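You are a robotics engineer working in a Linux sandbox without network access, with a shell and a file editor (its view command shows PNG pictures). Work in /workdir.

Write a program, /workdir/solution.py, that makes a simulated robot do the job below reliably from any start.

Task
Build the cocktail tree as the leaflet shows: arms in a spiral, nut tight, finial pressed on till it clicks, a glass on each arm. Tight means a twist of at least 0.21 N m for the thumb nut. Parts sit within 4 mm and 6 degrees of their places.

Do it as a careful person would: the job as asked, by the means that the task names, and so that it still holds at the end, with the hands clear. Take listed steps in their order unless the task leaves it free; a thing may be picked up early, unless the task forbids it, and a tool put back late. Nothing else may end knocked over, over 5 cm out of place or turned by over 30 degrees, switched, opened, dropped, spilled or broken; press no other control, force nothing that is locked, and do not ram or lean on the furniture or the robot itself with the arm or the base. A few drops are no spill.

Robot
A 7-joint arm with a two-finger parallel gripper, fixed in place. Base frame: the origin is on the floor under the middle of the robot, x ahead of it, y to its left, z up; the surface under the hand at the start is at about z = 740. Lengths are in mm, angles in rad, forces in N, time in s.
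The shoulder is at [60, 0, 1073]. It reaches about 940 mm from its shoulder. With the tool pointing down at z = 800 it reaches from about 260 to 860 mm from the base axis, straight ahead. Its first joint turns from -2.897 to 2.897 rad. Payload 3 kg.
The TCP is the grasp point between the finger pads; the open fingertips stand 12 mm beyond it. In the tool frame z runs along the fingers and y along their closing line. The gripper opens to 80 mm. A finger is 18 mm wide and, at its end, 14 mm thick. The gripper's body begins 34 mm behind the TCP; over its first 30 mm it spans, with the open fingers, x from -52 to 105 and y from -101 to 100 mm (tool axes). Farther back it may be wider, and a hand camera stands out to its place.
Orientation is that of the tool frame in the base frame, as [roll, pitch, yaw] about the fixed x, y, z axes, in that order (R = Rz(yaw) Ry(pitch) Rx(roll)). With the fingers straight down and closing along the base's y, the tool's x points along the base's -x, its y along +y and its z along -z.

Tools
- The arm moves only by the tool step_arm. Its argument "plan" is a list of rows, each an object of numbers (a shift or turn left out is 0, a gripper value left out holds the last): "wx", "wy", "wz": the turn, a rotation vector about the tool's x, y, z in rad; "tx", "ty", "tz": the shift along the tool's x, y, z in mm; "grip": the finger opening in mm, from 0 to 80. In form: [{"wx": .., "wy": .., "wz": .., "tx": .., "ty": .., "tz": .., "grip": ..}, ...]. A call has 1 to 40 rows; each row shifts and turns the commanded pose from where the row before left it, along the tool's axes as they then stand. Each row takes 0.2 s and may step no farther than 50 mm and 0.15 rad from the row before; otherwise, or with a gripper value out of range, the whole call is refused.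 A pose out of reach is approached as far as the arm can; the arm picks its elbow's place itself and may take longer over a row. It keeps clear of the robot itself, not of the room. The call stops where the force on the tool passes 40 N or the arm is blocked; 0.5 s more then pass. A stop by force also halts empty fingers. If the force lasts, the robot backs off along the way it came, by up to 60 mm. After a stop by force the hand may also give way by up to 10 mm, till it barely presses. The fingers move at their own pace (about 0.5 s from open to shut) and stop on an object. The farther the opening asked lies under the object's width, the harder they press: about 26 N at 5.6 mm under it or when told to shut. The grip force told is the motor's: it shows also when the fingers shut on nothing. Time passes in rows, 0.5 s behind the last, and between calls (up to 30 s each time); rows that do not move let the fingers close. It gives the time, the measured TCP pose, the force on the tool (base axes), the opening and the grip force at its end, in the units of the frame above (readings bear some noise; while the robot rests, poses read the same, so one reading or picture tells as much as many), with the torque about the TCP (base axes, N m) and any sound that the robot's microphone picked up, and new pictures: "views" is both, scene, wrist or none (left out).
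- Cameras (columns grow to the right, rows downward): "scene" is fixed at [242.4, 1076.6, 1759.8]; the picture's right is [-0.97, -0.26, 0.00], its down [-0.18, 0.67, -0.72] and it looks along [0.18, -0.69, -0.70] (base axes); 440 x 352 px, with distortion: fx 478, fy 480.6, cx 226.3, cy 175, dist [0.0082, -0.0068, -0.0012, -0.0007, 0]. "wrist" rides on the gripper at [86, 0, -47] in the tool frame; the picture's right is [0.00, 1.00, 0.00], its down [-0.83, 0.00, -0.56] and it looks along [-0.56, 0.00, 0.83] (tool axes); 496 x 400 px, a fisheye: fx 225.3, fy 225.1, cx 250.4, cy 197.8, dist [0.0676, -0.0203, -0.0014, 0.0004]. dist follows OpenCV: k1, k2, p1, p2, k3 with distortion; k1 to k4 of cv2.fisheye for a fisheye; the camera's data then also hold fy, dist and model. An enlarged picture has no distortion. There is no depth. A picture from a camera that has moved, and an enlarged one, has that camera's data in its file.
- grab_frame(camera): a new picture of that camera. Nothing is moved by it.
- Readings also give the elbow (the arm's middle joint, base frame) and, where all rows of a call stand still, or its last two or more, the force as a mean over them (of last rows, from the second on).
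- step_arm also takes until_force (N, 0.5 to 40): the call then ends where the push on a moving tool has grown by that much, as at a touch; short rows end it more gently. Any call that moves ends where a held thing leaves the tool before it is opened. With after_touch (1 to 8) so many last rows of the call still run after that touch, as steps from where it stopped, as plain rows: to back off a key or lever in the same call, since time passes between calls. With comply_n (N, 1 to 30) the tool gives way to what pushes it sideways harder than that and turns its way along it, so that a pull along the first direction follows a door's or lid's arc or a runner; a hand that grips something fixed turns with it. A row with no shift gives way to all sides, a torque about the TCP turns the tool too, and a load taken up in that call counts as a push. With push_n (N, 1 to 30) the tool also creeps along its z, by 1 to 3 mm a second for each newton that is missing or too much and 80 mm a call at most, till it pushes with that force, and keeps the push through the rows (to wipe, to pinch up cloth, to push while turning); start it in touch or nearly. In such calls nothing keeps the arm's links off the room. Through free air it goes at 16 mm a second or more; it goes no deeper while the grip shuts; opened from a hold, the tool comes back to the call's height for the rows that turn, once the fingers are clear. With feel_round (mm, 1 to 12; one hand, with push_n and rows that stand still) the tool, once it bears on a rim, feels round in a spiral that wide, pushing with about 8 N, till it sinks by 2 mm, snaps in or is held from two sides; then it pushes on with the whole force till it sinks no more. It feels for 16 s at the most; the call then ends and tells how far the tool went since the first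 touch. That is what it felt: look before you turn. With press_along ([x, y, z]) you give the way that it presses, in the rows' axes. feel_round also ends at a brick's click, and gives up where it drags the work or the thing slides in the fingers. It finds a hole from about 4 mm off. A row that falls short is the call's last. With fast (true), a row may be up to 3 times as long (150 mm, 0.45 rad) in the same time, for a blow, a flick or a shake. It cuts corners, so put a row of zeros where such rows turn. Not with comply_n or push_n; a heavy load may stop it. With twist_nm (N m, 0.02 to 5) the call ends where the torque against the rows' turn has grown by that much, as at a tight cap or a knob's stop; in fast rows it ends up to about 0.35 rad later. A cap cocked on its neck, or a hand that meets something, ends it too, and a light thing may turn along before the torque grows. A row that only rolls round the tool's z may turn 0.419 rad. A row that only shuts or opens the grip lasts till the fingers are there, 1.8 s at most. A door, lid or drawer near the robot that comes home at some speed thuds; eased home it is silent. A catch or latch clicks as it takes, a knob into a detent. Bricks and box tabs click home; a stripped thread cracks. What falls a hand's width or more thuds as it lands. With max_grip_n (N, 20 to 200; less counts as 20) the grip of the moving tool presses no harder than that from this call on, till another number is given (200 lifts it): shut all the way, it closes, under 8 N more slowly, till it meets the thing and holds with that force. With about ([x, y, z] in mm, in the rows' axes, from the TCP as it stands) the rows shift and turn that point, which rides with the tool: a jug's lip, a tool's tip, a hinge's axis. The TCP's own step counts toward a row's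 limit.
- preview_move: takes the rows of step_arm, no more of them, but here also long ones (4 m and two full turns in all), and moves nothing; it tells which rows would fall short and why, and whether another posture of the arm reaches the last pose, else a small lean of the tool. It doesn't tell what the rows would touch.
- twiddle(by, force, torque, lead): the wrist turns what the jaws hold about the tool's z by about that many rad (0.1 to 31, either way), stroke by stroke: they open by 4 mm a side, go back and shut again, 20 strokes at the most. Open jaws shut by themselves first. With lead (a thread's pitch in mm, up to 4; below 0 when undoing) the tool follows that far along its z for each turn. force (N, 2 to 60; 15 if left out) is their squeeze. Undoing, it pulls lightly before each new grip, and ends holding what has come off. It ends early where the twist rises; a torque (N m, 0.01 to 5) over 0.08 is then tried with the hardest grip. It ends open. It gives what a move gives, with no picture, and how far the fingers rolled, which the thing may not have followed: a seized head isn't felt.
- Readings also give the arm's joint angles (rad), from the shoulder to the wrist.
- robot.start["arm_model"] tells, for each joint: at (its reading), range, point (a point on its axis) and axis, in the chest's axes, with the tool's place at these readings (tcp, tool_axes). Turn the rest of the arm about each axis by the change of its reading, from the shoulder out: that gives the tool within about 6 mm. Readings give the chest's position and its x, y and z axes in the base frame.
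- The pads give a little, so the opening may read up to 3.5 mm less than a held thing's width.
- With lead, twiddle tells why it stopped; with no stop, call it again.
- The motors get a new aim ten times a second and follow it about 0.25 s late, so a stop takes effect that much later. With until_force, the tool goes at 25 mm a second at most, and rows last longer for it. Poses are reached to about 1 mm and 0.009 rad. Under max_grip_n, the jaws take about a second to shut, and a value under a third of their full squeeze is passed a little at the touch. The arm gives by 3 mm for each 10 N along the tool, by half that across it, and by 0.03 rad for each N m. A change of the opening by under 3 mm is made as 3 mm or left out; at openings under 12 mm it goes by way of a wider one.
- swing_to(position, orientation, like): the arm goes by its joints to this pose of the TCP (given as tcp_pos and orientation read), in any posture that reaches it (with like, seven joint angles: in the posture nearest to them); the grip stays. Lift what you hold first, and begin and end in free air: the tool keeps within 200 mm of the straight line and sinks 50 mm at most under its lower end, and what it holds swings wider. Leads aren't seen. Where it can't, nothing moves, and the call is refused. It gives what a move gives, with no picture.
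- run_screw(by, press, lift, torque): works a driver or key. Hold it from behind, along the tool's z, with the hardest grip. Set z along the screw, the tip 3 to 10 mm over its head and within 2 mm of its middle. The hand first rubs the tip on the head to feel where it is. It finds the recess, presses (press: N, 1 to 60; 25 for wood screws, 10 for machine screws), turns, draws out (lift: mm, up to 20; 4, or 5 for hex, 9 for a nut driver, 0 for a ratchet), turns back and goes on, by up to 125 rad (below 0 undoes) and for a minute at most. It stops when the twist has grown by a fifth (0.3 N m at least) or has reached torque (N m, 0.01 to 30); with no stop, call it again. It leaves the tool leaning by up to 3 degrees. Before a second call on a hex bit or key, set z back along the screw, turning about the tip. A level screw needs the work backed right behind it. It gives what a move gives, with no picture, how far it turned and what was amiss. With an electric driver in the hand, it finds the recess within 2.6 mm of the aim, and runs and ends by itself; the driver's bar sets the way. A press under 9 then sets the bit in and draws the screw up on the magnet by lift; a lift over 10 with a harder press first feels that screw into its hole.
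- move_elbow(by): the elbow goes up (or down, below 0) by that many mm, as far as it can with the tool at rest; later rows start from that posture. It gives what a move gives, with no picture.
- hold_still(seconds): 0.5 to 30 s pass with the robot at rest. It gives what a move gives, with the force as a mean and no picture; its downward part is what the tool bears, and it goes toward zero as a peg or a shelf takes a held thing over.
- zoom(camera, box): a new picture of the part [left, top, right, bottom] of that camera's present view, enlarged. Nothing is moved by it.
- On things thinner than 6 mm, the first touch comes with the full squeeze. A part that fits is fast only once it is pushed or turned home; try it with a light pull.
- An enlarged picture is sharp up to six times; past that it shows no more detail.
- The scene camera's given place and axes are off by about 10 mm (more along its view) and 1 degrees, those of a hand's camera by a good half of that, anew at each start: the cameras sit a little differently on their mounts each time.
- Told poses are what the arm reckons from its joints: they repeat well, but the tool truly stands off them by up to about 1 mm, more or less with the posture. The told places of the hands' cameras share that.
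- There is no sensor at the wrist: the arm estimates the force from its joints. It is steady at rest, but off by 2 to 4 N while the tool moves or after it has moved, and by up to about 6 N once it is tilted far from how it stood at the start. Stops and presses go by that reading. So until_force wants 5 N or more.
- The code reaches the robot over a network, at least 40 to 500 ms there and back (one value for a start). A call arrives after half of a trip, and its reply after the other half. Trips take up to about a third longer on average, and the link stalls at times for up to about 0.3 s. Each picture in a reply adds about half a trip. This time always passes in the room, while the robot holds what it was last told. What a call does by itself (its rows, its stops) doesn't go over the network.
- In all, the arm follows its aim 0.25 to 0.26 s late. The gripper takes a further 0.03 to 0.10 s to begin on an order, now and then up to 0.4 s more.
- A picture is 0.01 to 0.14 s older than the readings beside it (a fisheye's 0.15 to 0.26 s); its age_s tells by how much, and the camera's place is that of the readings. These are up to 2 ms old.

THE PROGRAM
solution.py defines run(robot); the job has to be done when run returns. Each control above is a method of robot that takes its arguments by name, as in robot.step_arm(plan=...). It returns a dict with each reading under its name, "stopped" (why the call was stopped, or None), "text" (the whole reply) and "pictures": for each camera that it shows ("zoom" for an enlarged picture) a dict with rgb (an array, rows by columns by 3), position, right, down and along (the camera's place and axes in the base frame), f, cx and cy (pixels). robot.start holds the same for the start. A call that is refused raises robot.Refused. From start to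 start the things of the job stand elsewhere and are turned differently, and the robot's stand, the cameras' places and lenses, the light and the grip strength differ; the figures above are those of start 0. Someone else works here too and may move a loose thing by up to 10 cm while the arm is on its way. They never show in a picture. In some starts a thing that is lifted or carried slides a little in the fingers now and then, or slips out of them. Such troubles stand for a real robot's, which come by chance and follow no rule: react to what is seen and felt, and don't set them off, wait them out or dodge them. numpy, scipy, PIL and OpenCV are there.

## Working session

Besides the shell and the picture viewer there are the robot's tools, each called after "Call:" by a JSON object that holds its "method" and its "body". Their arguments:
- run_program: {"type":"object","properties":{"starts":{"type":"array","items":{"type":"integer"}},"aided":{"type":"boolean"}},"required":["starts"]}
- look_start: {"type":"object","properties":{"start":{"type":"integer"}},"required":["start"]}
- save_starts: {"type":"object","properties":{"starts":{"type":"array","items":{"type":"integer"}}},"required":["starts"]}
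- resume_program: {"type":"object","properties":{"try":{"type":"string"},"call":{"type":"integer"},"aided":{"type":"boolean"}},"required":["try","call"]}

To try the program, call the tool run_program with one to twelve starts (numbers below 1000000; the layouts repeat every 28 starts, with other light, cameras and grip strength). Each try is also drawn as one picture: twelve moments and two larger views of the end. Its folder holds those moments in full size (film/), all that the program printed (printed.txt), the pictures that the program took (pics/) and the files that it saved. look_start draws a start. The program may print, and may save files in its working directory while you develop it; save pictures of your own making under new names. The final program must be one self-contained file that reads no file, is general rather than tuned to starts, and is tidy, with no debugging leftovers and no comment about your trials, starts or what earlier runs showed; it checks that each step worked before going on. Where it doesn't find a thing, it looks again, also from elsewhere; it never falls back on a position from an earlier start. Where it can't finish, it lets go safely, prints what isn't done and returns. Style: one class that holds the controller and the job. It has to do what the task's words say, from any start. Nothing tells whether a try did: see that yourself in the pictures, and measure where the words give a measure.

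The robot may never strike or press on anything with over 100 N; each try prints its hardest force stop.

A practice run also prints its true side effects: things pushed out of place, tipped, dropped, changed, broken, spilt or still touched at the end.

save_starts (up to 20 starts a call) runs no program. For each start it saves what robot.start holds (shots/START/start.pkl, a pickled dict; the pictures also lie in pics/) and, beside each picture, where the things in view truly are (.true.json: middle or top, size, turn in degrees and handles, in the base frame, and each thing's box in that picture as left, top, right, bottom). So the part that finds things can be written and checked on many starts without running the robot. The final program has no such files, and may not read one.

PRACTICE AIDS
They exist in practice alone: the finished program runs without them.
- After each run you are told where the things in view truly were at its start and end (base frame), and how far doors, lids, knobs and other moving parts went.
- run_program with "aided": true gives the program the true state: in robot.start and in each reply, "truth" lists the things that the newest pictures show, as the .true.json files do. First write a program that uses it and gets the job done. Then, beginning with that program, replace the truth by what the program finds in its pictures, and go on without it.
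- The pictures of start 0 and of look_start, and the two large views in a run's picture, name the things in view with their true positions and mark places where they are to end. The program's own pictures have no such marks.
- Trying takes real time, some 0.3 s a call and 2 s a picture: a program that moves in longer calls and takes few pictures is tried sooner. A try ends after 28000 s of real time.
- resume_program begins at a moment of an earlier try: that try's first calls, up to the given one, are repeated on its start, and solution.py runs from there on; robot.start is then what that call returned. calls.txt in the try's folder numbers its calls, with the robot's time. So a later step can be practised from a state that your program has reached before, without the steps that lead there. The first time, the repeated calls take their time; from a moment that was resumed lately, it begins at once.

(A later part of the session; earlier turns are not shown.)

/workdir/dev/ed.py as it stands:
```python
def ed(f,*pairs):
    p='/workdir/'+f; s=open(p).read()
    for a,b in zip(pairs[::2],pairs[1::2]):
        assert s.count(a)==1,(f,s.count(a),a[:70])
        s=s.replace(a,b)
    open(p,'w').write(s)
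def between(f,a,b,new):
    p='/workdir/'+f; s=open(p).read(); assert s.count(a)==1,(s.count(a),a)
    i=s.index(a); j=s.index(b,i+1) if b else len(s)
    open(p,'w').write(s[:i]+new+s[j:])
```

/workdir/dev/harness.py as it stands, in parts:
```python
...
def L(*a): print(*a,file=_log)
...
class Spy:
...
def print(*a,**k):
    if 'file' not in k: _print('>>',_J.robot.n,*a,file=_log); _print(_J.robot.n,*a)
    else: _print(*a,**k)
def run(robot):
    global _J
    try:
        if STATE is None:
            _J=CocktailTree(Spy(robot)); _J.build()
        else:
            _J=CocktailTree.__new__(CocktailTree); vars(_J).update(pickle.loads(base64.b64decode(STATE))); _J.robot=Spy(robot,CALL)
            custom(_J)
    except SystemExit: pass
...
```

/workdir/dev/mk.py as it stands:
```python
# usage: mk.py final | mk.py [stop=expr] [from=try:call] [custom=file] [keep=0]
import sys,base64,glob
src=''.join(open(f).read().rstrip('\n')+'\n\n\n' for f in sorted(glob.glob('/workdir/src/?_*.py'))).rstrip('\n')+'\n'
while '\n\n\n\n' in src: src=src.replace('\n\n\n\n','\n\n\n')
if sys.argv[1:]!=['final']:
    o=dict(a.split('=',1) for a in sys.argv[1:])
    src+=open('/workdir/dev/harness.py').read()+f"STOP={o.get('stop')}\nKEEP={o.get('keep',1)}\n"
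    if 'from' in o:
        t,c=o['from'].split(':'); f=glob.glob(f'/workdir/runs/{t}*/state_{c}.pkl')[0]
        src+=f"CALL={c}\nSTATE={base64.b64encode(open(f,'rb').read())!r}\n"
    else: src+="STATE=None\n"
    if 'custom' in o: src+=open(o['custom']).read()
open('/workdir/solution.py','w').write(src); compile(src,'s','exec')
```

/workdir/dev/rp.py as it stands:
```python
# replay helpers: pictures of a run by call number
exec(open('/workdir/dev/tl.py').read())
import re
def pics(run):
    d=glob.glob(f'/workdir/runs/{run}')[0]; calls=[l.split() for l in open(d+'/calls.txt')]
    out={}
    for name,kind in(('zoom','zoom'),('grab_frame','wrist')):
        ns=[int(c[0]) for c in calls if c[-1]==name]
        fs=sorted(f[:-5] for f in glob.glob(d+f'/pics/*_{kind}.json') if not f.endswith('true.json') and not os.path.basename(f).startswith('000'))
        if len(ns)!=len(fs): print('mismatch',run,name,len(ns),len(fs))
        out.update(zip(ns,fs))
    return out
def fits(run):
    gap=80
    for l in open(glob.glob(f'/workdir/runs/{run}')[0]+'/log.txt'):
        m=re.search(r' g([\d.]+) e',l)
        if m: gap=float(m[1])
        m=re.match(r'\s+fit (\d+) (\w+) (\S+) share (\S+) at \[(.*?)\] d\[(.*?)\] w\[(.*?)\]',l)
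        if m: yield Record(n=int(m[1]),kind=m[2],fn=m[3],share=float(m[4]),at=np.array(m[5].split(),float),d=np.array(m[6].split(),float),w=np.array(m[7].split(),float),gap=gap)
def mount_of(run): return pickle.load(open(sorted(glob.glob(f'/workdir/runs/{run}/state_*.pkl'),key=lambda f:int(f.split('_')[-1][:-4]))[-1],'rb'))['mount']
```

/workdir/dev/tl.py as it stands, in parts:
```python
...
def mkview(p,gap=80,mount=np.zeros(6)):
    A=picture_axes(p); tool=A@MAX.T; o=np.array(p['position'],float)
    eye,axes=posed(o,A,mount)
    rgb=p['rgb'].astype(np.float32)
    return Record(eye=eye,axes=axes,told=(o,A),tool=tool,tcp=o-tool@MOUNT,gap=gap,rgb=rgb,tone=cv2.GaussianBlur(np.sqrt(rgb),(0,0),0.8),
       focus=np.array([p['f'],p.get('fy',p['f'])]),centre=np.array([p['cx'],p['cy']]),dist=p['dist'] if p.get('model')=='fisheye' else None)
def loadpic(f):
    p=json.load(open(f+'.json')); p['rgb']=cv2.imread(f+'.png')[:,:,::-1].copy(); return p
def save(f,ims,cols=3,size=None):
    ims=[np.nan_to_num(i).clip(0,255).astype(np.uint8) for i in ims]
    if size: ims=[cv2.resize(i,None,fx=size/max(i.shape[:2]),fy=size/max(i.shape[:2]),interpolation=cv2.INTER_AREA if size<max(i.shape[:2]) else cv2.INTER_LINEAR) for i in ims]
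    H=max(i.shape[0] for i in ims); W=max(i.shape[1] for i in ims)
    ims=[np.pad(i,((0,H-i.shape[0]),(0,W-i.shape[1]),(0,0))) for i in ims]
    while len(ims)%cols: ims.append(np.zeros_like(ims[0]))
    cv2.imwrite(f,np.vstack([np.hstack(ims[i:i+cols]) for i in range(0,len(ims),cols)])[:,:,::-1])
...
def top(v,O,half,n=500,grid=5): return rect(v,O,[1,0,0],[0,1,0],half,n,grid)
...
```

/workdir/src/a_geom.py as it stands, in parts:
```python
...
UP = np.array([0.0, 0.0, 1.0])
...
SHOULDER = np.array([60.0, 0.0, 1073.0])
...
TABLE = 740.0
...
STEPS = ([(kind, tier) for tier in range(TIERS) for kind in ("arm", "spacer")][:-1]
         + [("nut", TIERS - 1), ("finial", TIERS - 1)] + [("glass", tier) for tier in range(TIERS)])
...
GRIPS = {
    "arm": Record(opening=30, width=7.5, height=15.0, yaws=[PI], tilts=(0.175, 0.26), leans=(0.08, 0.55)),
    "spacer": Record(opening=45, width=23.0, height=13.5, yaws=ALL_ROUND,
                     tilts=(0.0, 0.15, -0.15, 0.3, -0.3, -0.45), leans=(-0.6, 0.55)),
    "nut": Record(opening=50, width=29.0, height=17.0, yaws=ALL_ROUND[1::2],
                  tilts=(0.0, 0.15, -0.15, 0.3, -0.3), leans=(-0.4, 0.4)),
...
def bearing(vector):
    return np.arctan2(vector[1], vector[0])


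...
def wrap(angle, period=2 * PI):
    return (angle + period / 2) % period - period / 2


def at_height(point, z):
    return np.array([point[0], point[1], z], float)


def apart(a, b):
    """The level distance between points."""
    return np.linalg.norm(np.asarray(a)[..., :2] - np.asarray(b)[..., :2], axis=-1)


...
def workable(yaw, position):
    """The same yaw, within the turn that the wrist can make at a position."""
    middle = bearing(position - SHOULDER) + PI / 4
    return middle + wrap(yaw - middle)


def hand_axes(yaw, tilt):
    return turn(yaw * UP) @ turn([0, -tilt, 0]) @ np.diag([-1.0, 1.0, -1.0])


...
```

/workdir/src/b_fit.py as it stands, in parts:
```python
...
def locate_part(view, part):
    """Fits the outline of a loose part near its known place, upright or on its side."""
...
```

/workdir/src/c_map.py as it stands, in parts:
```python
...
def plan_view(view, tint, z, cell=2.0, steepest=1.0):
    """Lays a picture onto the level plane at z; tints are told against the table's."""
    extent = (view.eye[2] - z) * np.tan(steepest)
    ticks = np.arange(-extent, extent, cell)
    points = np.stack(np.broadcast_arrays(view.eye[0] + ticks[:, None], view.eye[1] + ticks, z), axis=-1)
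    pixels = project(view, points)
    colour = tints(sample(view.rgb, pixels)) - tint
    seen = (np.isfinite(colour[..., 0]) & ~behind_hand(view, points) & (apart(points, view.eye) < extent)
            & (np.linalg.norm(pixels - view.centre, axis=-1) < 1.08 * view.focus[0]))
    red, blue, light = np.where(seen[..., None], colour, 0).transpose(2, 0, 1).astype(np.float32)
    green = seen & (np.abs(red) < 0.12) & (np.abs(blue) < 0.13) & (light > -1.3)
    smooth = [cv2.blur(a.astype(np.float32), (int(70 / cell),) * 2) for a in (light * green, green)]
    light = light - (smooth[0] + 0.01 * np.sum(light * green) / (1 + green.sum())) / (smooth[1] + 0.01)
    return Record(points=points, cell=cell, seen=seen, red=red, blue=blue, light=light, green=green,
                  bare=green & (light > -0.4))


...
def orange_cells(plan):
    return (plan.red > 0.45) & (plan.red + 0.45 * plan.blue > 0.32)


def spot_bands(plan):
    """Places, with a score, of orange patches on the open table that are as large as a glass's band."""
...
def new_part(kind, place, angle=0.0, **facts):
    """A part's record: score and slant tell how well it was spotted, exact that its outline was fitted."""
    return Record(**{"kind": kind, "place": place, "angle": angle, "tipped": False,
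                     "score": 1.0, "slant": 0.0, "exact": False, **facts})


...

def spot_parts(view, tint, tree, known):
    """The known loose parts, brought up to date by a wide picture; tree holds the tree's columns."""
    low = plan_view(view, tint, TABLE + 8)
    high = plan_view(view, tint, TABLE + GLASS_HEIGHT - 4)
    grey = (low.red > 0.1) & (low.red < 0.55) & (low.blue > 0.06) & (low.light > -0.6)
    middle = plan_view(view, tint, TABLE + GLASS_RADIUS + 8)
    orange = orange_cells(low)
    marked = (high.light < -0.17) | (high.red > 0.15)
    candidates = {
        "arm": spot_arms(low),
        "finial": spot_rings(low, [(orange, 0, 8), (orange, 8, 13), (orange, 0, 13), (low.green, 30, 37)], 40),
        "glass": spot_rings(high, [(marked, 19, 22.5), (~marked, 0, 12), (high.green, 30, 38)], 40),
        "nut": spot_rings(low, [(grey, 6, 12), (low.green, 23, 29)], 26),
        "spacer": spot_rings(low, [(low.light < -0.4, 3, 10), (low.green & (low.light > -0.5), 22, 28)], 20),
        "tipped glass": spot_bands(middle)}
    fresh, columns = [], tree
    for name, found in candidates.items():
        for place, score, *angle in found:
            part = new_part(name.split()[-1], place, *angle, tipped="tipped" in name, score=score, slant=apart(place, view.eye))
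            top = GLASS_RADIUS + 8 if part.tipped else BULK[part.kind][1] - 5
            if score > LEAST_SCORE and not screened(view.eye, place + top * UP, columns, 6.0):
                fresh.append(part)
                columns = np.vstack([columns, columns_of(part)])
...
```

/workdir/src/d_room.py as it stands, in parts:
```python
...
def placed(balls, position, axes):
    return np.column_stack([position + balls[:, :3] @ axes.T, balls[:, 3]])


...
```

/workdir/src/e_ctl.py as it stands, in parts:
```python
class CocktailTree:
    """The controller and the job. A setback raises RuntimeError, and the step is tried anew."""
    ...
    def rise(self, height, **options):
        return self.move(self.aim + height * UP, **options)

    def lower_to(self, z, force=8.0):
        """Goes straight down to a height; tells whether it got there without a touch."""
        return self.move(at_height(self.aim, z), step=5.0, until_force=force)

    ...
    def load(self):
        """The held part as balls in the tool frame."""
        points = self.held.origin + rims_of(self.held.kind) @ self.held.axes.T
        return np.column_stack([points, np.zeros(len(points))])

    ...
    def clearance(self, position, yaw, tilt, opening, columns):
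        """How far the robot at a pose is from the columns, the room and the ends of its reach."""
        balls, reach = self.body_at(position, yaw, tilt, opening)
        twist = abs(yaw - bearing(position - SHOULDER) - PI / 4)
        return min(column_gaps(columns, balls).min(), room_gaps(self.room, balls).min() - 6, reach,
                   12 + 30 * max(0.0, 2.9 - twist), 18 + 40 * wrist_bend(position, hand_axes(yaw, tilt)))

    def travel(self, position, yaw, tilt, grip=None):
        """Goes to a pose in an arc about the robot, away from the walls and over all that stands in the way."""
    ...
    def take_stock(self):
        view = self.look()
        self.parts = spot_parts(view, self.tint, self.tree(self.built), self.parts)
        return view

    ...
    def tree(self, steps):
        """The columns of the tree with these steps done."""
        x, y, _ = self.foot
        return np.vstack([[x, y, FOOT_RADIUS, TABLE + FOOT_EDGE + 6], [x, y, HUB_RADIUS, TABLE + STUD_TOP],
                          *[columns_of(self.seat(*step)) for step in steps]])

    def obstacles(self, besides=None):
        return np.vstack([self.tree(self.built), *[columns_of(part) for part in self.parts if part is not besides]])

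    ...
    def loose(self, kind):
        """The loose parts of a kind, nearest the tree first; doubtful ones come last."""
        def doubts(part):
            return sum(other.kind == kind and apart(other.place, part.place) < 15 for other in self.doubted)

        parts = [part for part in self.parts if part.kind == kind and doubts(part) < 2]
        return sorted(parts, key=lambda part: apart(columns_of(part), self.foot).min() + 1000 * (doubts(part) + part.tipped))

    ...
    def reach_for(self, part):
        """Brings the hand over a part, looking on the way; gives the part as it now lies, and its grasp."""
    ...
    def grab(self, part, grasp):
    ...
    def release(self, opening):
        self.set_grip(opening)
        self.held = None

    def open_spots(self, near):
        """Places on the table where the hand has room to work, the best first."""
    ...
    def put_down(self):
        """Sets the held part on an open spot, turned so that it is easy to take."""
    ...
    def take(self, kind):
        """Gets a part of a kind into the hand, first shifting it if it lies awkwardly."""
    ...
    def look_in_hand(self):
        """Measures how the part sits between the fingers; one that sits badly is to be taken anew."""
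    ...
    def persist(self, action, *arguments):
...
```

View /workdir/v/a.png

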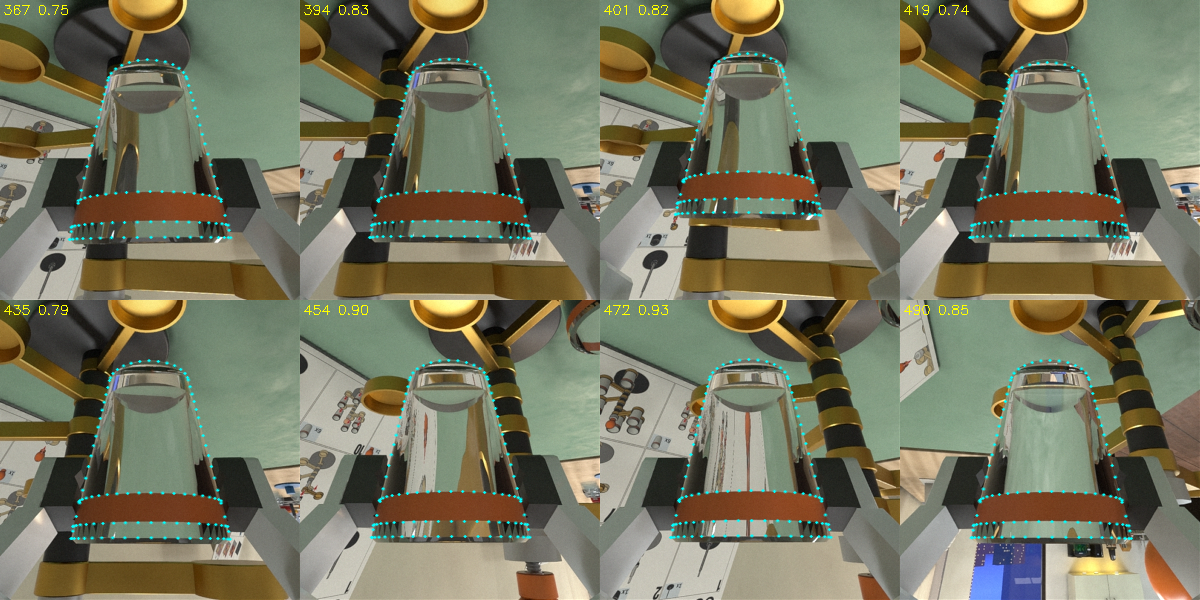

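```bash
cd /workdir; cat > /tmp/a.py <<'E'
exec(open('/workdir/dev/rp.py').read()); exec(open('/workdir/src/d_room.py').read()); exec(open('/workdir/src/e_ctl.py').read())
import time
ims=[]
for s in (2,3,5,6,7,8,9,10,11,12):
    run=f'021_start{s}'; P=pics(run); mt=mount_of(run); best={}
    F=list(fits(run))
    for f in F:
        if f.kind=='finial' and f.fn=='<genexpr>': best[f.n]=f
    for n,f in best.items():
        v=mkview(loadpic(P[n]),f.gap,mt); t=time.time()
        r=locate_part(v,new_part('finial',at_height(f.at+[3,-2,0],TABLE)))
        print(s,n,f.share,'>',round(r.share,2),(r.place-f.at)[:2],round(np.degrees(r.angle)),f'{time.time()-t:.1f}s',end=' | ')
    print()
    # tipped-glass alarms, with the tree as it stood
    S={int(f.split('_')[-1][:-4]):f for f in glob.glob(f'/workdir/runs/{run}/state_*.pkl')}; al=[]; cnt=0
    gaps={}
    for l in open(f'/workdir/runs/{run}/log.txt'):
        m=re.match(r'(\d+) t.* g([\d.]+) e',l)
        if m: gaps[int(m[1])]=float(m[2])
    for n,f in sorted(P.items()):
        if 'wrist' not in f or n<14 or n>560 or (s==5 and n>235): continue
        j=CocktailTree.__new__(CocktailTree); vars(j).update(pickle.load(open(S[max(k for k in S if k<n)],'rb')))
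        v=mkview(loadpic(f),gaps[max(k for k in gaps if k<n)],mt); cnt+=1
        for p in spot_parts(v,j.tint,j.tree(j.built),[]):
            if p.tipped:
                al.append(f'{n}({p.place[0]:.0f},{p.place[1]:.0f}){p.score:.2f}')
                if s!=2 or n<380:
                    im=top(v,p.place+31*UP,70,150,70); cv2.putText(im,f'{s}:{n} {p.slant:.0f}',(3,14),0,.45,(255,255,0),1); ims.append(im)
    print('   ',cnt,' '.join(al))
if ims: save('/workdir/v/a.png',ims[:32],8)
E
python3 /tmp/a.py
```

```text
2 25 0.98 > 0.98 [ 0.03 -0.03] -95 0.3s | 2 27 0.94 > 0.94 [0.01 0.  ] -95 0.2s | 2 335 0.95 > 0.95 [-0.01  0.01] -95 0.2s | 
    47 150(339,-327)0.38 333(609,-257)0.38 383(605,-255)0.46 426(474,-273)0.36 445(526,-222)0.50 481(523,-217)0.49 536(519,-230)0.50 540(522,-227)0.50 544(523,-228)0.50 548(520,-226)0.50 550(520,-236)0.42 552(522,-237)0.50 554(523,-237)0.49 558(519,-231)0.50
3 27 0.86 > 0.85 [ 0.02 -0.01] 43 0.3s | 3 29 0.94 > 0.94 [0. 0.] 43 0.3s | 3 33 0.94 > 0.94 [0. 0.] 43 0.2s | 3 390 0.94 > 0.93 [ 0.06 -0.03] 10 0.3s | 3 392 0.94 > 0.94 [-0.02  0.  ] 11 0.3s | 
    34 84(341,-311)0.46 103(734,27)0.38 424(356,-642)0.40
5 25 0.98 > 0.98 [0.01 0.  ] 9 0.2s | 5 27 0.97 > 0.97 [0.03 0.01] 9 0.2s | 5 31 0.97 > 0.98 [-0.06 -0.01] 9 0.2s | 
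    19 29(570,-67)0.37
6 29 0.96 > 0.95 [0.   0.02] 135 0.2s | 6 341 0.95 > 0.95 [ 0.02 -0.01] 136 0.2s | 
    30 15(238,-60)0.39 144(234,-81)0.38
7 25 0.94 > 0.94 [0.06 0.01] 56 0.3s | 7 27 0.98 > 0.98 [0.   0.05] 57 0.3s | 7 31 0.98 > 0.98 [0.01 0.04] 57 0.2s | 7 336 0.92 > 0.93 [0.1  0.02] -10 0.2s | 7 338 0.94 > 0.94 [ 0. -0.] -9 0.2s | 
    26 65(349,-141)0.39 416(252,-233)0.37
8 304 0.98 > 0.98 [-0.13 -0.06] -165 0.2s | 8 306 0.94 > 0.93 [ 0.01 -0.03] 161 0.2s | 8 308 0.95 > 0.95 [ 0.01 -0.01] 162 0.2s | 
    23 66(310,265)0.39 174(598,24)0.39
9 323 0.89 > 0.92 [-0.03 -0.01] 97 0.2s | 9 325 0.9 > 0.9 [0.01 0.01] 95 0.2s | 9 327 0.97 > 0.98 [-0.01  0.06] 94 0.3s | 9 339 0.92 > 0.92 [-0.02 -0.08] -99 0.3s | 9 341 0.94 > 0.94 [-0. -0.] -99 0.2s | 
    29 55(372,-140)0.43 55(430,-275)0.35
10 360 0.96 > 0.96 [-0.02 -0.09] 146 0.2s | 10 392 0.95 > 0.92 [0.04 0.15] 147 0.2s | 
    58 15(370,180)0.39 23(421,289)0.35 125(471,-47)0.36 170(626,285)0.37 386(715,87)0.46 386(477,-8)0.35 388(715,87)0.46 418(715,87)0.43 418(478,-7)0.35 420(715,88)0.46
11 340 0.98 > 0.98 [0.05 0.01] 141 0.2s | 11 342 0.86 > 0.86 [ 0.11 -0.06] 143 0.2s | 11 357 0.95 > 0.95 [-0.   -0.01] 75 0.2s | 
    34 17(501,20)0.42 17(357,84)0.38 21(364,76)0.35 23(730,262)0.36 97(357,75)0.38 142(495,148)0.44 186(481,147)0.40 286(430,35)0.46 297(363,74)0.38 425(610,-49)0.35
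12 329 0.97 > 0.96 [ 0.09 -0.09] -78 0.3s | 12 350 0.93 > 0.92 [0.   0.03] -79 0.3s | 
    32 182(308,-607)0.43 290(223,-533)0.39 327(131,-660)0.37 331(131,-660)0.38 366(130,-651)0.35 384(224,-529)0.35
```

View /workdir/v/a.png

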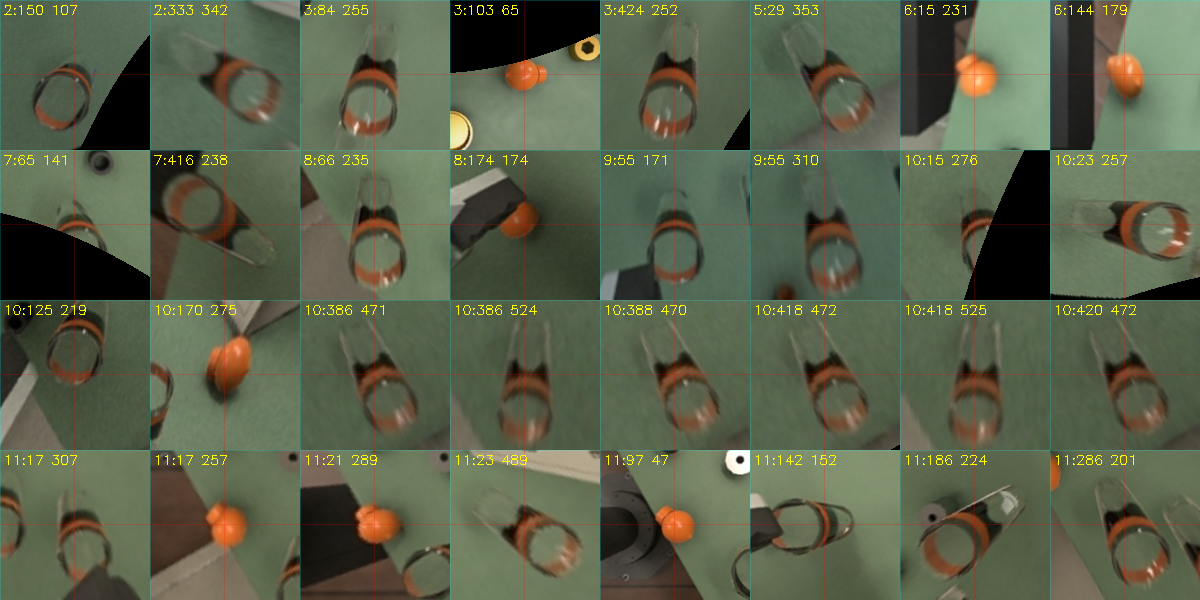

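```bash
cd /workdir; cat > /tmp/e.py <<'E'
exec(open('/workdir/dev/ed.py').read())
ed('src/c_map.py','''def spot_parts(view, tint, tree, known):
    """The known loose parts, brought up to date by a wide picture; tree holds the tree's columns."""
''','''def spot_parts(view, tint, tree, known, glass_lost):
    """The known loose parts, brought up to date by a wide picture; tree holds the tree's columns."""
''','"tipped glass": spot_bands(middle)}','"tipped glass": spot_bands(middle) if glass_lost else []}',
'(orange, 0, 13), (low.green, 30, 37)], 40)','(orange, 0, 13), (by_table & ~orange, 30, 37)], 40)',
'''    orange = orange_cells(low)
''','''    orange, by_table = orange_cells(low), ndimage.binary_dilation(low.green, iterations=10)
''')
ed('src/e_ctl.py','''        self.parts = spot_parts(view, self.tint, self.tree(self.built), self.parts)
''','''        to_do = [kind for kind, _ in STEPS[len(self.built):]]
        upright = sum(not part.tipped for part in self.loose("glass"))
        self.parts = spot_parts(view, self.tint, self.tree(self.built), self.parts, set(to_do) == {"glass"} and upright < len(to_do))
''')
E
python3 /tmp/e.py; cat > /tmp/a.py <<'E'
exec(open('/workdir/dev/rp.py').read()); exec(open('/workdir/src/d_room.py').read()); exec(open('/workdir/src/e_ctl.py').read())
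for s in (2,3,5,6,7,8,9,10,11,12):
    run=f'021_start{s}'; P=pics(run); mt=mount_of(run)
    S={int(f.split('_')[-1][:-4]):f for f in glob.glob(f'/workdir/runs/{run}/state_*.pkl')}; al=[]; cnt=0
    gaps={}
    for l in open(f'/workdir/runs/{run}/log.txt'):
        m=re.match(r'(\d+) t.* g([\d.]+) e',l)
        if m: gaps[int(m[1])]=float(m[2])
    for n,f in sorted(P.items()):
        if 'wrist' not in f or n<14 or n>560 or (s==5 and n>235): continue
        j=CocktailTree.__new__(CocktailTree); vars(j).update(pickle.load(open(S[max(k for k in S if k<n)],'rb')))
        v=mkview(loadpic(f),gaps[max(k for k in gaps if k<n)],mt); cnt+=1
        for p in spot_parts(v,j.tint,j.tree(j.built),[],False):
            if p.kind=='finial': al.append(f'{n}({p.place[0]:.0f},{p.place[1]:.0f}){p.score:.1f}')
    print(s,' '.join(al))
E
python3 /tmp/a.py
```

```text
2 15(322,-47)1.0 17(318,-44)1.0 21(319,-37)1.0 23(327,-44)1.0 53(324,-44)1.0 108(325,-37)1.0 150(324,-37)1.0 294(327,-48)1.0 333(325,-40)1.0
3 17(385,-137)1.0 19(385,-132)1.0 25(385,-140)1.0 31(386,-139)1.0 103(741,27)0.8 255(728,28)0.7 266(725,31)1.0 272(725,31)1.0 323(728,29)1.0 388(731,21)1.0
5 15(421,235)0.8 17(416,232)1.0 21(414,237)1.0 23(422,236)0.8 29(421,237)1.0 63(457,190)1.0 105(462,196)1.0 148(460,197)1.0 203(459,196)0.9
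6 15(232,-69)0.6 17(228,-67)0.8 21(228,-64)0.6 27(234,-67)1.0 144(232,-58)0.7 252(231,-65)0.9 256(226,-60)0.8 284(230,-66)0.4 327(230,-65)0.8 339(231,-67)0.9
7 15(286,-75)1.0 17(284,-70)1.0 21(283,-61)1.0 23(291,-70)1.0 29(290,-68)1.0 82(588,316)1.0 164(576,310)1.0 271(584,306)1.0 334(585,311)1.0
8 17(585,17)1.0 21(579,22)1.0 48(586,22)1.0 91(583,17)1.0 133(589,24)1.0 220(583,25)1.0 302(578,22)1.0
9 17(398,-408)1.0 21(397,-405)1.0 321(397,-406)1.0 337(257,-330)1.0
10 17(646,313)1.0 21(641,317)1.0 170(641,316)0.7 356(646,314)1.0 358(642,317)1.0 362(641,319)1.0 364(642,317)1.0 366(642,317)1.0 370(647,313)1.0 374(640,316)1.0 376(645,311)1.0 378(641,314)1.0 382(645,319)1.0 386(644,310)1.0 388(644,310)1.0 390(642,317)1.0 394(641,317)1.0 396(641,318)1.0 398(641,318)1.0 402(645,313)1.0 406(641,316)1.0 408(645,311)1.0 410(639,316)1.0 414(643,320)1.0 418(646,308)1.0 420(644,310)1.0
11 15(360,66)0.6 17(355,70)0.6 21(351,74)0.5 29(356,74)0.9 97(357,73)0.8 230(352,80)0.8 286(358,68)0.7 295(356,73)1.0 297(355,73)0.7 338(360,73)1.0 354(185,475)0.8
12 20(185,-430)1.0 24(190,-424)1.0 62(185,-441)1.0 102(184,-431)1.0 143(187,-423)1.0 182(195,-422)1.0 239(197,-436)1.0 290(189,-436)1.0 327(192,-429)1.0 331(192,-430)1.0 335(197,-432)1.0 347(190,-429)1.0
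```

```bash
cd /workdir; cat > /tmp/e.py <<'E'
exec(open('/workdir/dev/ed.py').read())
ed('src/c_map.py','(apart(points, view.eye) < extent)','(apart(points, view.eye) < extent - 2 * cell)')
ed('dev/harness.py',"_J.robot=Spy(robot,CALL)\n","_J.robot=Spy(robot,CALL); _J.fell_short=False\n            for p in _J.parts+_J.doubted: vars(p).setdefault('tipped',False)\n")
E
python3 /tmp/e.py; cat > dev/c3.py <<'E'
_sp=spot_parts
_LOST=[False]
def spot_parts(view,tint,tree,known,lost): return _sp(view,tint,tree,known,_LOST[0])
def _build(j):
    for action in (j.find_foot, j.calibrate, j.survey): j.persist(action)
    rng=np.random.default_rng(int(abs(j.foot[1])*100))
    for kind in ('glass','spacer','glass','nut'):
      try:
        _LOST[0]=False
        j.persist(j.take,kind); h=j.held; cols=j.obstacles(); tilt=-0.95
        for _ in range(300):
            spots=j.open_spots(j.aim)[:25]; spot=spots[rng.integers(len(spots))]; yaw=workable(rng.uniform(0,6.28),spot)
            A=hand_axes(yaw,tilt); z=max(21,-placed(j.load(),0,A)[:,2].min()+1)
            if j.clearance(spot+z*UP,yaw,tilt,70,cols)>10: break
        if kind!='glass':
            # two stages are not needed: the grasp is leaned the other way first
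            j.put_down(); p=j.parts[-1]; GR=GRIPS[kind].tilts; GRIPS[kind].tilts=(0.33,); j.grab(*j.reach_for(p)); GRIPS[kind].tilts=GR; h=j.held
        j.travel(spot+(z+45)*UP,yaw,tilt); j.lower_to(TABLE+z,6.0); j.release(h.grasp.opening+8); j.rise(100)
        L('LAID',kind,spot,round(np.degrees(wrap(yaw))))
        _LOST[0]=kind=='glass'
        others=[p.place for p in j.parts]
        j.travel(at_height(spot,TABLE+200),bearing(spot-SHOULDER),0.0,grip=80); j.take_stock()
        loose=CocktailTree.loose
        j.loose=lambda k: [p for p in loose(j,k) if min(apart(p.place,o) for o in others)>15]
        def again(): j.take(kind)
        j.persist(again); del j.loose
        j.travel(j.aim+60*UP,j.yaw,j.tilt); j.look_in_hand(); j.put_down(); print('righted',kind)
      except RuntimeError as e:
        print('FAILED',kind,e); vars(j).pop('loose',None); j.persist(j.recover)
CocktailTree.build=_build
def _state(j): return {k:v for k,v in vars(j).items() if k not in('robot','loose')}
E
python3 dev/mk.py custom=dev/c3.py
```

```text
(no output)
```

Call:
{"method": "run_program", "body": {"starts": [0,1,3,4,7,8]}}

```text
start 0: the program ran to its end; ended at 839 s after 334 calls; force stops 0; side effects: none; picture: runs/022_start0/film.png
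truly, at the start (base frame, mm): tree arm middle [506.0, 488.0, 746.0], turned -107.0 degrees; banded shooter glass middle [408.0, -235.0, 768.0], turned 66.0 degrees; tree spacer middle [352.0, -143.0, 747.0], turned -42.0 degrees; tree arm middle [495.0, 315.0, 746.0], turned -116.0 degrees; banded shooter glass middle [647.0, -388.0, 768.0], turned -94.0 degrees; tree spacer middle [307.0, -76.0, 747.0], turned 42.0 degrees; tree arm middle [384.0, 93.0, 746.0], turned -125.0 degrees; banded shooter glass middle [384.0, -351.0, 768.0], turned 40.0 degrees; tree spacer middle [331.0, -35.0, 747.0], turned 144.0 degrees; tree arm middle [654.0, 409.0, 746.0], turned -37.0 degrees; banded shooter glass middle [539.0, -375.0, 768.0], turned 145.0 degrees; tree spacer middle [516.0, -447.0, 747.0], turned 134.0 degrees; tree arm middle [746.0, 257.0, 746.0], turned 17.0 degrees; banded shooter glass middle [643.0, -538.0, 768.0], turned -81.0 degrees; tree spacer middle [573.0, -313.0, 747.0], turned 126.0 degrees; tree arm middle [655.0, 105.0, 746.0], turned 52.0 degrees
truly, at the end (base frame, mm): 
70 righted glass
127 righted spacer
181 righted glass
229 Setback: the nut is not where it seemed.
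235 Setback: the nut is not where it seemed.
257 Setback: no nut is in sight.
263 Setback: the nut is not where it seemed.
269 Setback: the nut is not where it seemed.
300 Setback: the nut is not where it seemed.
323 Setback: no nut is in sight.
332 Setback: the nut is not where it seemed.
332 FAILED nut the nut is not where it seemed

start 1: the program ran to its end; ended at 434 s after 214 calls; force stops 0; side effects: none; picture: runs/022_start1/film.png
truly, at the start (base frame, mm): tree arm middle [103.0, 677.0, 746.0], turned -120.0 degrees; banded shooter glass middle [586.0, 174.0, 768.0], turned 108.0 degrees; tree spacer middle [483.0, 76.0, 747.0], turned 26.0 degrees; tree arm middle [225.0, 385.0, 746.0], turned 8.0 degrees; banded shooter glass middle [570.0, 88.0, 768.0], turned 24.0 degrees; tree spacer middle [507.0, 217.0, 747.0], turned -118.0 degrees; tree arm middle [343.0, 495.0, 746.0], turned 17.0 degrees; banded shooter glass middle [823.0, 198.0, 768.0], turned -6.0 degrees; tree spacer middle [266.0, 252.0, 747.0], turned -24.0 degrees; tree arm middle [280.0, 841.0, 746.0], turned 158.0 degrees; banded shooter glass middle [675.0, 2.0, 768.0], turned 122.0 degrees; tree spacer middle [531.0, -114.0, 747.0], turned 178.0 degrees; tree arm middle [307.0, 623.0, 746.0], turned 108.0 degrees; banded shooter glass middle [687.0, 141.0, 768.0], turned 170.0 degrees; tree spacer middle [490.0, 15.0, 747.0], turned 74.0 degrees; tree arm middle [421.0, 618.0, 746.0], turned 95.0 degrees
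truly, at the end (base frame, mm): tree arm middle [103.0, 677.0, 746.0], turned -120.0 degrees; banded shooter glass middle [178.0, 536.0, 768.0], turned -71.0 degrees; tree spacer middle [483.0, 76.0, 747.0], turned 26.0 degrees; tree arm middle [225.0, 385.0, 746.0], turned 8.0 degrees; banded shooter glass middle [580.0, 135.0, 768.0], turned 10.0 degrees; tree spacer middle [193.0, 660.0, 747.0], turned 154.0 degrees; tree arm middle [343.0, 495.0, 746.0], turned 17.0 degrees; banded shooter glass middle [823.0, 198.0, 768.0], turned -6.0 degrees; tree spacer middle [266.0, 252.0, 747.0], turned -24.0 degrees; tree arm middle [280.0, 841.0, 746.0], turned 158.0 degrees; banded shooter glass middle [675.0, 2.0, 768.0], turned 122.0 degrees; tree spacer middle [531.0, -114.0, 747.0], turned 178.0 degrees; tree arm middle [307.0, 623.0, 746.0], turned 108.0 degrees; banded shooter glass middle [687.0, 141.0, 768.0], turned 170.0 degrees; tree spacer middle [490.0, 15.0, 747.0], turned 74.0 degrees; tree arm middle [421.0, 618.0, 746.0], turned 95.0 degrees
61 righted glass
127 righted spacer
173 righted glass
214 righted nut

start 3: the program ran to its end; ended at 432 s after 218 calls; force stops 0; side effects: none; picture: runs/022_start3/film.png
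truly, at the start (base frame, mm): tree arm middle [854.0, 46.0, 746.0], turned -10.0 degrees; banded shooter glass middle [342.0, -307.0, 768.0], turned 28.0 degrees; tree spacer middle [255.0, -265.0, 747.0], turned 170.0 degrees; tree arm middle [761.0, -133.0, 746.0], turned 74.0 degrees; banded shooter glass middle [348.0, -518.0, 768.0], turned 70.0 degrees; tree spacer middle [84.0, -371.0, 747.0], turned -133.0 degrees; tree arm middle [666.0, -72.0, 746.0], turned 94.0 degrees; banded shooter glass middle [356.0, -636.0, 768.0], turned 65.0 degrees; tree spacer middle [286.0, -188.0, 747.0], turned -76.0 degrees; tree arm middle [884.0, -169.0, 746.0], turned -20.0 degrees; banded shooter glass middle [194.0, -622.0, 768.0], turned 56.0 degrees; tree spacer middle [448.0, -109.0, 747.0], turned -20.0 degrees; tree arm middle [549.0, -102.0, 746.0], turned 71.0 degrees; banded shooter glass middle [311.0, -409.0, 768.0], turned 93.0 degrees; tree spacer middle [38.0, -338.0, 747.0], turned 170.0 degrees; tree arm middle [817.0, -296.0, 746.0], turned 23.0 degrees
truly, at the end (base frame, mm): tree arm middle [854.0, 46.0, 746.0], turned -10.0 degrees; banded shooter glass middle [152.0, -363.0, 768.0], turned -159.0 degrees; tree spacer middle [255.0, -265.0, 747.0], turned 170.0 degrees; tree arm middle [761.0, -133.0, 746.0], turned 74.0 degrees; banded shooter glass middle [348.0, -518.0, 768.0], turned 70.0 degrees; tree spacer middle [84.0, -371.0, 747.0], turned -133.0 degrees; tree arm middle [666.0, -72.0, 746.0], turned 94.0 degrees; banded shooter glass middle [356.0, -636.0, 768.0], turned 65.0 degrees; tree spacer middle [286.0, -188.0, 747.0], turned -76.0 degrees; tree arm middle [884.0, -169.0, 746.0], turned -20.0 degrees; banded shooter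 glass middle [194.0, -622.0, 768.0], turned 56.0 degrees; tree spacer middle [752.0, 4.0, 747.0], turned -105.0 degrees; tree arm middle [549.0, -102.0, 746.0], turned 71.0 degrees; banded shooter glass middle [252.0, -330.0, 760.0], turned -34.0 degrees; tree spacer middle [38.0, -338.0, 747.0], turned 170.0 degrees; tree arm middle [817.0, -296.0, 746.0], turned 23.0 degrees
69 righted glass
124 righted spacer
175 righted glass
218 righted nut

start 4: the program ran to its end; ended at 341 s after 174 calls; force stops 0; side effects: none; picture: runs/022_start4/film.png
truly, at the start (base frame, mm): tree arm middle [103.0, 707.0, 746.0], turned 50.0 degrees; banded shooter glass middle [531.0, -25.0, 768.0], turned -177.0 degrees; tree spacer middle [455.0, 214.0, 747.0], turned 29.0 degrees; tree arm middle [161.0, 552.0, 746.0], turned 36.0 degrees; banded shooter glass middle [321.0, 139.0, 768.0], turned 38.0 degrees; tree spacer middle [294.0, 360.0, 747.0], turned 2.0 degrees; tree arm middle [227.0, 434.0, 746.0], turned -5.0 degrees; banded shooter glass middle [773.0, 199.0, 768.0], turned -52.0 degrees; tree spacer middle [530.0, 156.0, 747.0], turned 105.0 degrees; tree arm middle [307.0, 758.0, 746.0], turned 49.0 degrees; banded shooter glass middle [592.0, 58.0, 768.0], turned 12.0 degrees; tree spacer middle [600.0, -51.0, 747.0], turned -115.0 degrees; tree arm middle [303.0, 612.0, 746.0], turned 59.0 degrees; banded shooter glass middle [471.0, 145.0, 768.0], turned 176.0 degrees; tree spacer middle [528.0, 103.0, 747.0], turned -128.0 degrees; tree arm middle [401.0, 536.0, 746.0], turned 58.0 degrees
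truly, at the end (base frame, mm): 
34 FAILED glass the glass slipped out of the fingers
90 righted spacer
132 righted glass
174 righted nut

start 7: the program ran to its end; ended at 381 s after 204 calls; force stops 0; side effects: none; picture: runs/022_start7/film.png
truly, at the start (base frame, mm): tree arm middle [510.0, 414.0, 746.0], turned 3.0 degrees; banded shooter glass middle [348.0, -150.0, 768.0], turned 130.0 degrees; tree spacer middle [376.0, -90.0, 747.0], turned 76.0 degrees; tree arm middle [425.0, 329.0, 746.0], turned -1.0 degrees; banded shooter glass middle [255.0, -238.0, 768.0], turned 87.0 degrees; tree spacer middle [437.0, -374.0, 747.0], turned 56.0 degrees; tree arm middle [408.0, 268.0, 746.0], turned -20.0 degrees; banded shooter glass middle [437.0, -281.0, 768.0], turned -127.0 degrees; tree spacer middle [337.0, 64.0, 747.0], turned 44.0 degrees; tree arm middle [570.0, 171.0, 746.0], turned 151.0 degrees; banded shooter glass middle [507.0, -225.0, 768.0], turned -98.0 degrees; tree spacer middle [318.0, -447.0, 747.0], turned -133.0 degrees; tree arm middle [364.0, 173.0, 746.0], turned -36.0 degrees; banded shooter glass middle [368.0, -233.0, 768.0], turned 74.0 degrees; tree spacer middle [230.0, -388.0, 747.0], turned 153.0 degrees; tree arm middle [678.0, 260.0, 746.0], turned 50.0 degrees
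truly, at the end (base frame, mm): tree arm middle [510.0, 414.0, 746.0], turned 3.0 degrees; banded shooter glass middle [583.0, 311.0, 768.0], turned 24.0 degrees; tree spacer middle [530.0, -480.0, 747.0], turned 30.0 degrees; tree arm middle [425.0, 329.0, 746.0], turned -1.0 degrees; banded shooter glass middle [255.0, -238.0, 768.0], turned 87.0 degrees; tree spacer middle [437.0, -374.0, 747.0], turned 56.0 degrees; tree arm middle [408.0, 268.0, 746.0], turned -20.0 degrees; banded shooter glass middle [437.0, -281.0, 768.0], turned -127.0 degrees; tree spacer middle [337.0, 64.0, 747.0], turned 44.0 degrees; tree arm middle [570.0, 171.0, 746.0], turned 151.0 degrees; banded shooter glass middle [434.0, -452.0, 768.0], turned 27.0 degrees; tree spacer middle [318.0, -447.0, 747.0], turned -133.0 degrees; tree arm middle [364.0, 173.0, 746.0], turned -36.0 degrees; banded shooter glass middle [368.0, -233.0, 768.0], turned 74.0 degrees; tree spacer middle [230.0, -388.0, 747.0], turned 153.0 degrees; tree arm middle [678.0, 260.0, 746.0], turned 50.0 degrees
63 righted glass
119 righted spacer
161 righted glass
204 righted nut

start 8: the program ran to its end; ended at 965 s after 389 calls; force stops 0; side effects: none; picture: runs/022_start8/film.png
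truly, at the start (base frame, mm): tree arm middle [154.0, 720.0, 746.0], turned -84.0 degrees; banded shooter glass middle [761.0, 167.0, 768.0], turned -157.0 degrees; tree spacer middle [697.0, 78.0, 747.0], turned -95.0 degrees; tree arm middle [210.0, 540.0, 746.0], turned 37.0 degrees; banded shooter glass middle [311.0, 269.0, 768.0], turned -83.0 degrees; tree spacer middle [506.0, -104.0, 747.0], turned -139.0 degrees; tree arm middle [279.0, 400.0, 746.0], turned 73.0 degrees; banded shooter glass middle [510.0, -7.0, 768.0], turned 81.0 degrees; tree spacer middle [477.0, 142.0, 747.0], turned 177.0 degrees; tree arm middle [311.0, 692.0, 746.0], turned 31.0 degrees; banded shooter glass middle [421.0, 211.0, 768.0], turned 8.0 degrees; tree spacer middle [414.0, 79.0, 747.0], turned -59.0 degrees; tree arm middle [362.0, 628.0, 746.0], turned 41.0 degrees; banded shooter glass middle [709.0, -35.0, 768.0], turned 106.0 degrees; tree spacer middle [584.0, 100.0, 747.0], turned 110.0 degrees; tree arm middle [398.0, 515.0, 746.0], turned 56.0 degrees
truly, at the end (base frame, mm): 
55 Setback: the glass is no longer there.
75 Setback: the glass is no longer there.
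99 Setback: the glass is no longer there.
123 Setback: the glass is no longer there.
147 Setback: the glass is no longer there.
171 Setback: the glass is no longer there.
195 Setback: the glass is no longer there.
219 Setback: the glass is no longer there.
219 FAILED glass the glass is no longer there
262 righted spacer
285 Setback: the hand has no room to take the glass.
328 righted glass
373 Setback: the fingers met something on their way down.
389 righted nut
```

```bash
cd /workdir; for s in 0 1 3 4 7 8; do echo "-- $s"; grep -h "LAID\|^>>\|locate_part\|<listcomp>\|locate_lying" runs/022_start$s/log.txt | awk '/LAID/{print; on=1; next} /^>>/{if($0~/righted|FAILED/)on=0; next} on{k=$2" "$3; last[k]=$2" "$3" "$4" "$6; if(k!=pk&&pk!="")printf "   %s;",last[pk]; pk=k} END{print last[pk]}' | cut -c1-250; done 2>&1 | head -70
```

```text
-- 0
LAID glass [574.9  208.23 740.  ] -61
   46 glass locate_lying 0.87;   48 glass locate_lying 0.84;LAID spacer [ 379.36 -231.1   740.  ] 76
   60 glass locate_part 0.87;   101 spacer locate_lying 0.88;   103 spacer locate_lying 0.94;   105 spacer locate_lying 0.82;LAID glass [631.44 322.48 740.  ] 102
   117 spacer locate_part 0.96;   145 glass locate_lying 0.88;   147 glass locate_lying 0.79;   159 glass locate_lying 0.81;LAID nut [ 393.49 -467.85  740.  ] -19
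   171 glass locate_part 0.84;   215 nut locate_lying 0.65;   217 nut locate_lying 0.60;   229 nut locate_lying 0.43;   235 nut locate_lying 0.41;   263 nut locate_lying 0.41;   269 nut locate_lying 0.39;   295 nut locate_lying 0.59;   298 nut locate
-- 1
LAID glass [165.2  557.57 740.  ] 55
   37 glass locate_lying 0.78;   39 glass locate_lying 0.81;LAID spacer [217.85 616.55 740.  ] 141
   51 glass locate_part 0.76;   91 spacer locate_lying 0.98;   93 spacer locate_lying 0.87;   105 spacer locate_lying 0.83;LAID glass [593.61 111.52 740.  ] 122
   117 spacer locate_part 0.96;   145 glass locate_lying 0.85;   147 glass locate_lying 0.87;LAID nut [491.47 -62.24 740.  ] -113
   163 glass locate_part 0.80;203 nut locate_part 0.98
-- 3
LAID glass [ 306.25 -331.88  740.  ] 43
   45 glass locate_lying 0.73;   47 glass locate_lying 0.89;LAID spacer [724.65  -6.   740.  ] 76
   59 glass locate_part 0.79;   99 spacer locate_lying 0.90;   101 spacer locate_lying 0.85;LAID glass [ 160.65 -530.43  740.  ] 37
   114 spacer locate_part 0.94;   147 glass locate_lying 0.73;   149 glass locate_lying 0.75;LAID nut [ 145.09 -452.92  740.  ] -81
   164 glass locate_part 0.87;207 nut locate_part 0.95
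-- 4
LAID spacer [125.67 621.69 740.  ] -162
   66 spacer locate_lying 0.79;   68 spacer locate_lying 0.84;LAID glass [602.85 146.91 740.  ] 116
   80 spacer locate_part 0.97;   108 glass locate_lying 0.88;   110 glass locate_lying 0.80;LAID nut [445.73 -30.75 740.  ] -111
   122 glass locate_part 0.77;   162 nut locate_part 0.98;164 nut locate_part 0.97
-- 7
LAID glass [582.65 309.84 740.  ] -52
   38 glass locate_lying 0.79;   40 glass locate_lying 0.80;LAID spacer [ 615.42 -345.56  740.  ] -103
   53 glass locate_part 0.59;   93 spacer locate_lying 0.78;   95 spacer locate_lying 0.85;   107 spacer locate_part 0.91;LAID glass [ 378.7  -360.26  740.  ] -156
   109 spacer locate_part 0.84;   137 glass locate_lying 0.71;   139 glass locate_lying 0.79;LAID nut [ 257.89 -328.15  740.  ] -57
   151 glass locate_part 0.73;194 nut locate_part 0.94
-- 8
LAID glass [642.29 113.55 740.  ] -86
LAID spacer [574.96 -69.73 740.  ] -113
LAID glass [314.65 530.57 740.  ] 26
   252 spacer locate_part 0.92;   280 glass locate_lying 0.82;   283 glass locate_lying 0.84;   285 glass locate_lying 0.82;   291 glass locate_lying 0.84;   304 glass locate_lying 0.90;LAID nut [478.26  47.63 740.  ] 120
   317 glass locate_part 0.77;   359 nut locate_part 0.57;   371 nut locate_part 0.71;379 nut locate_part 0.72
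```

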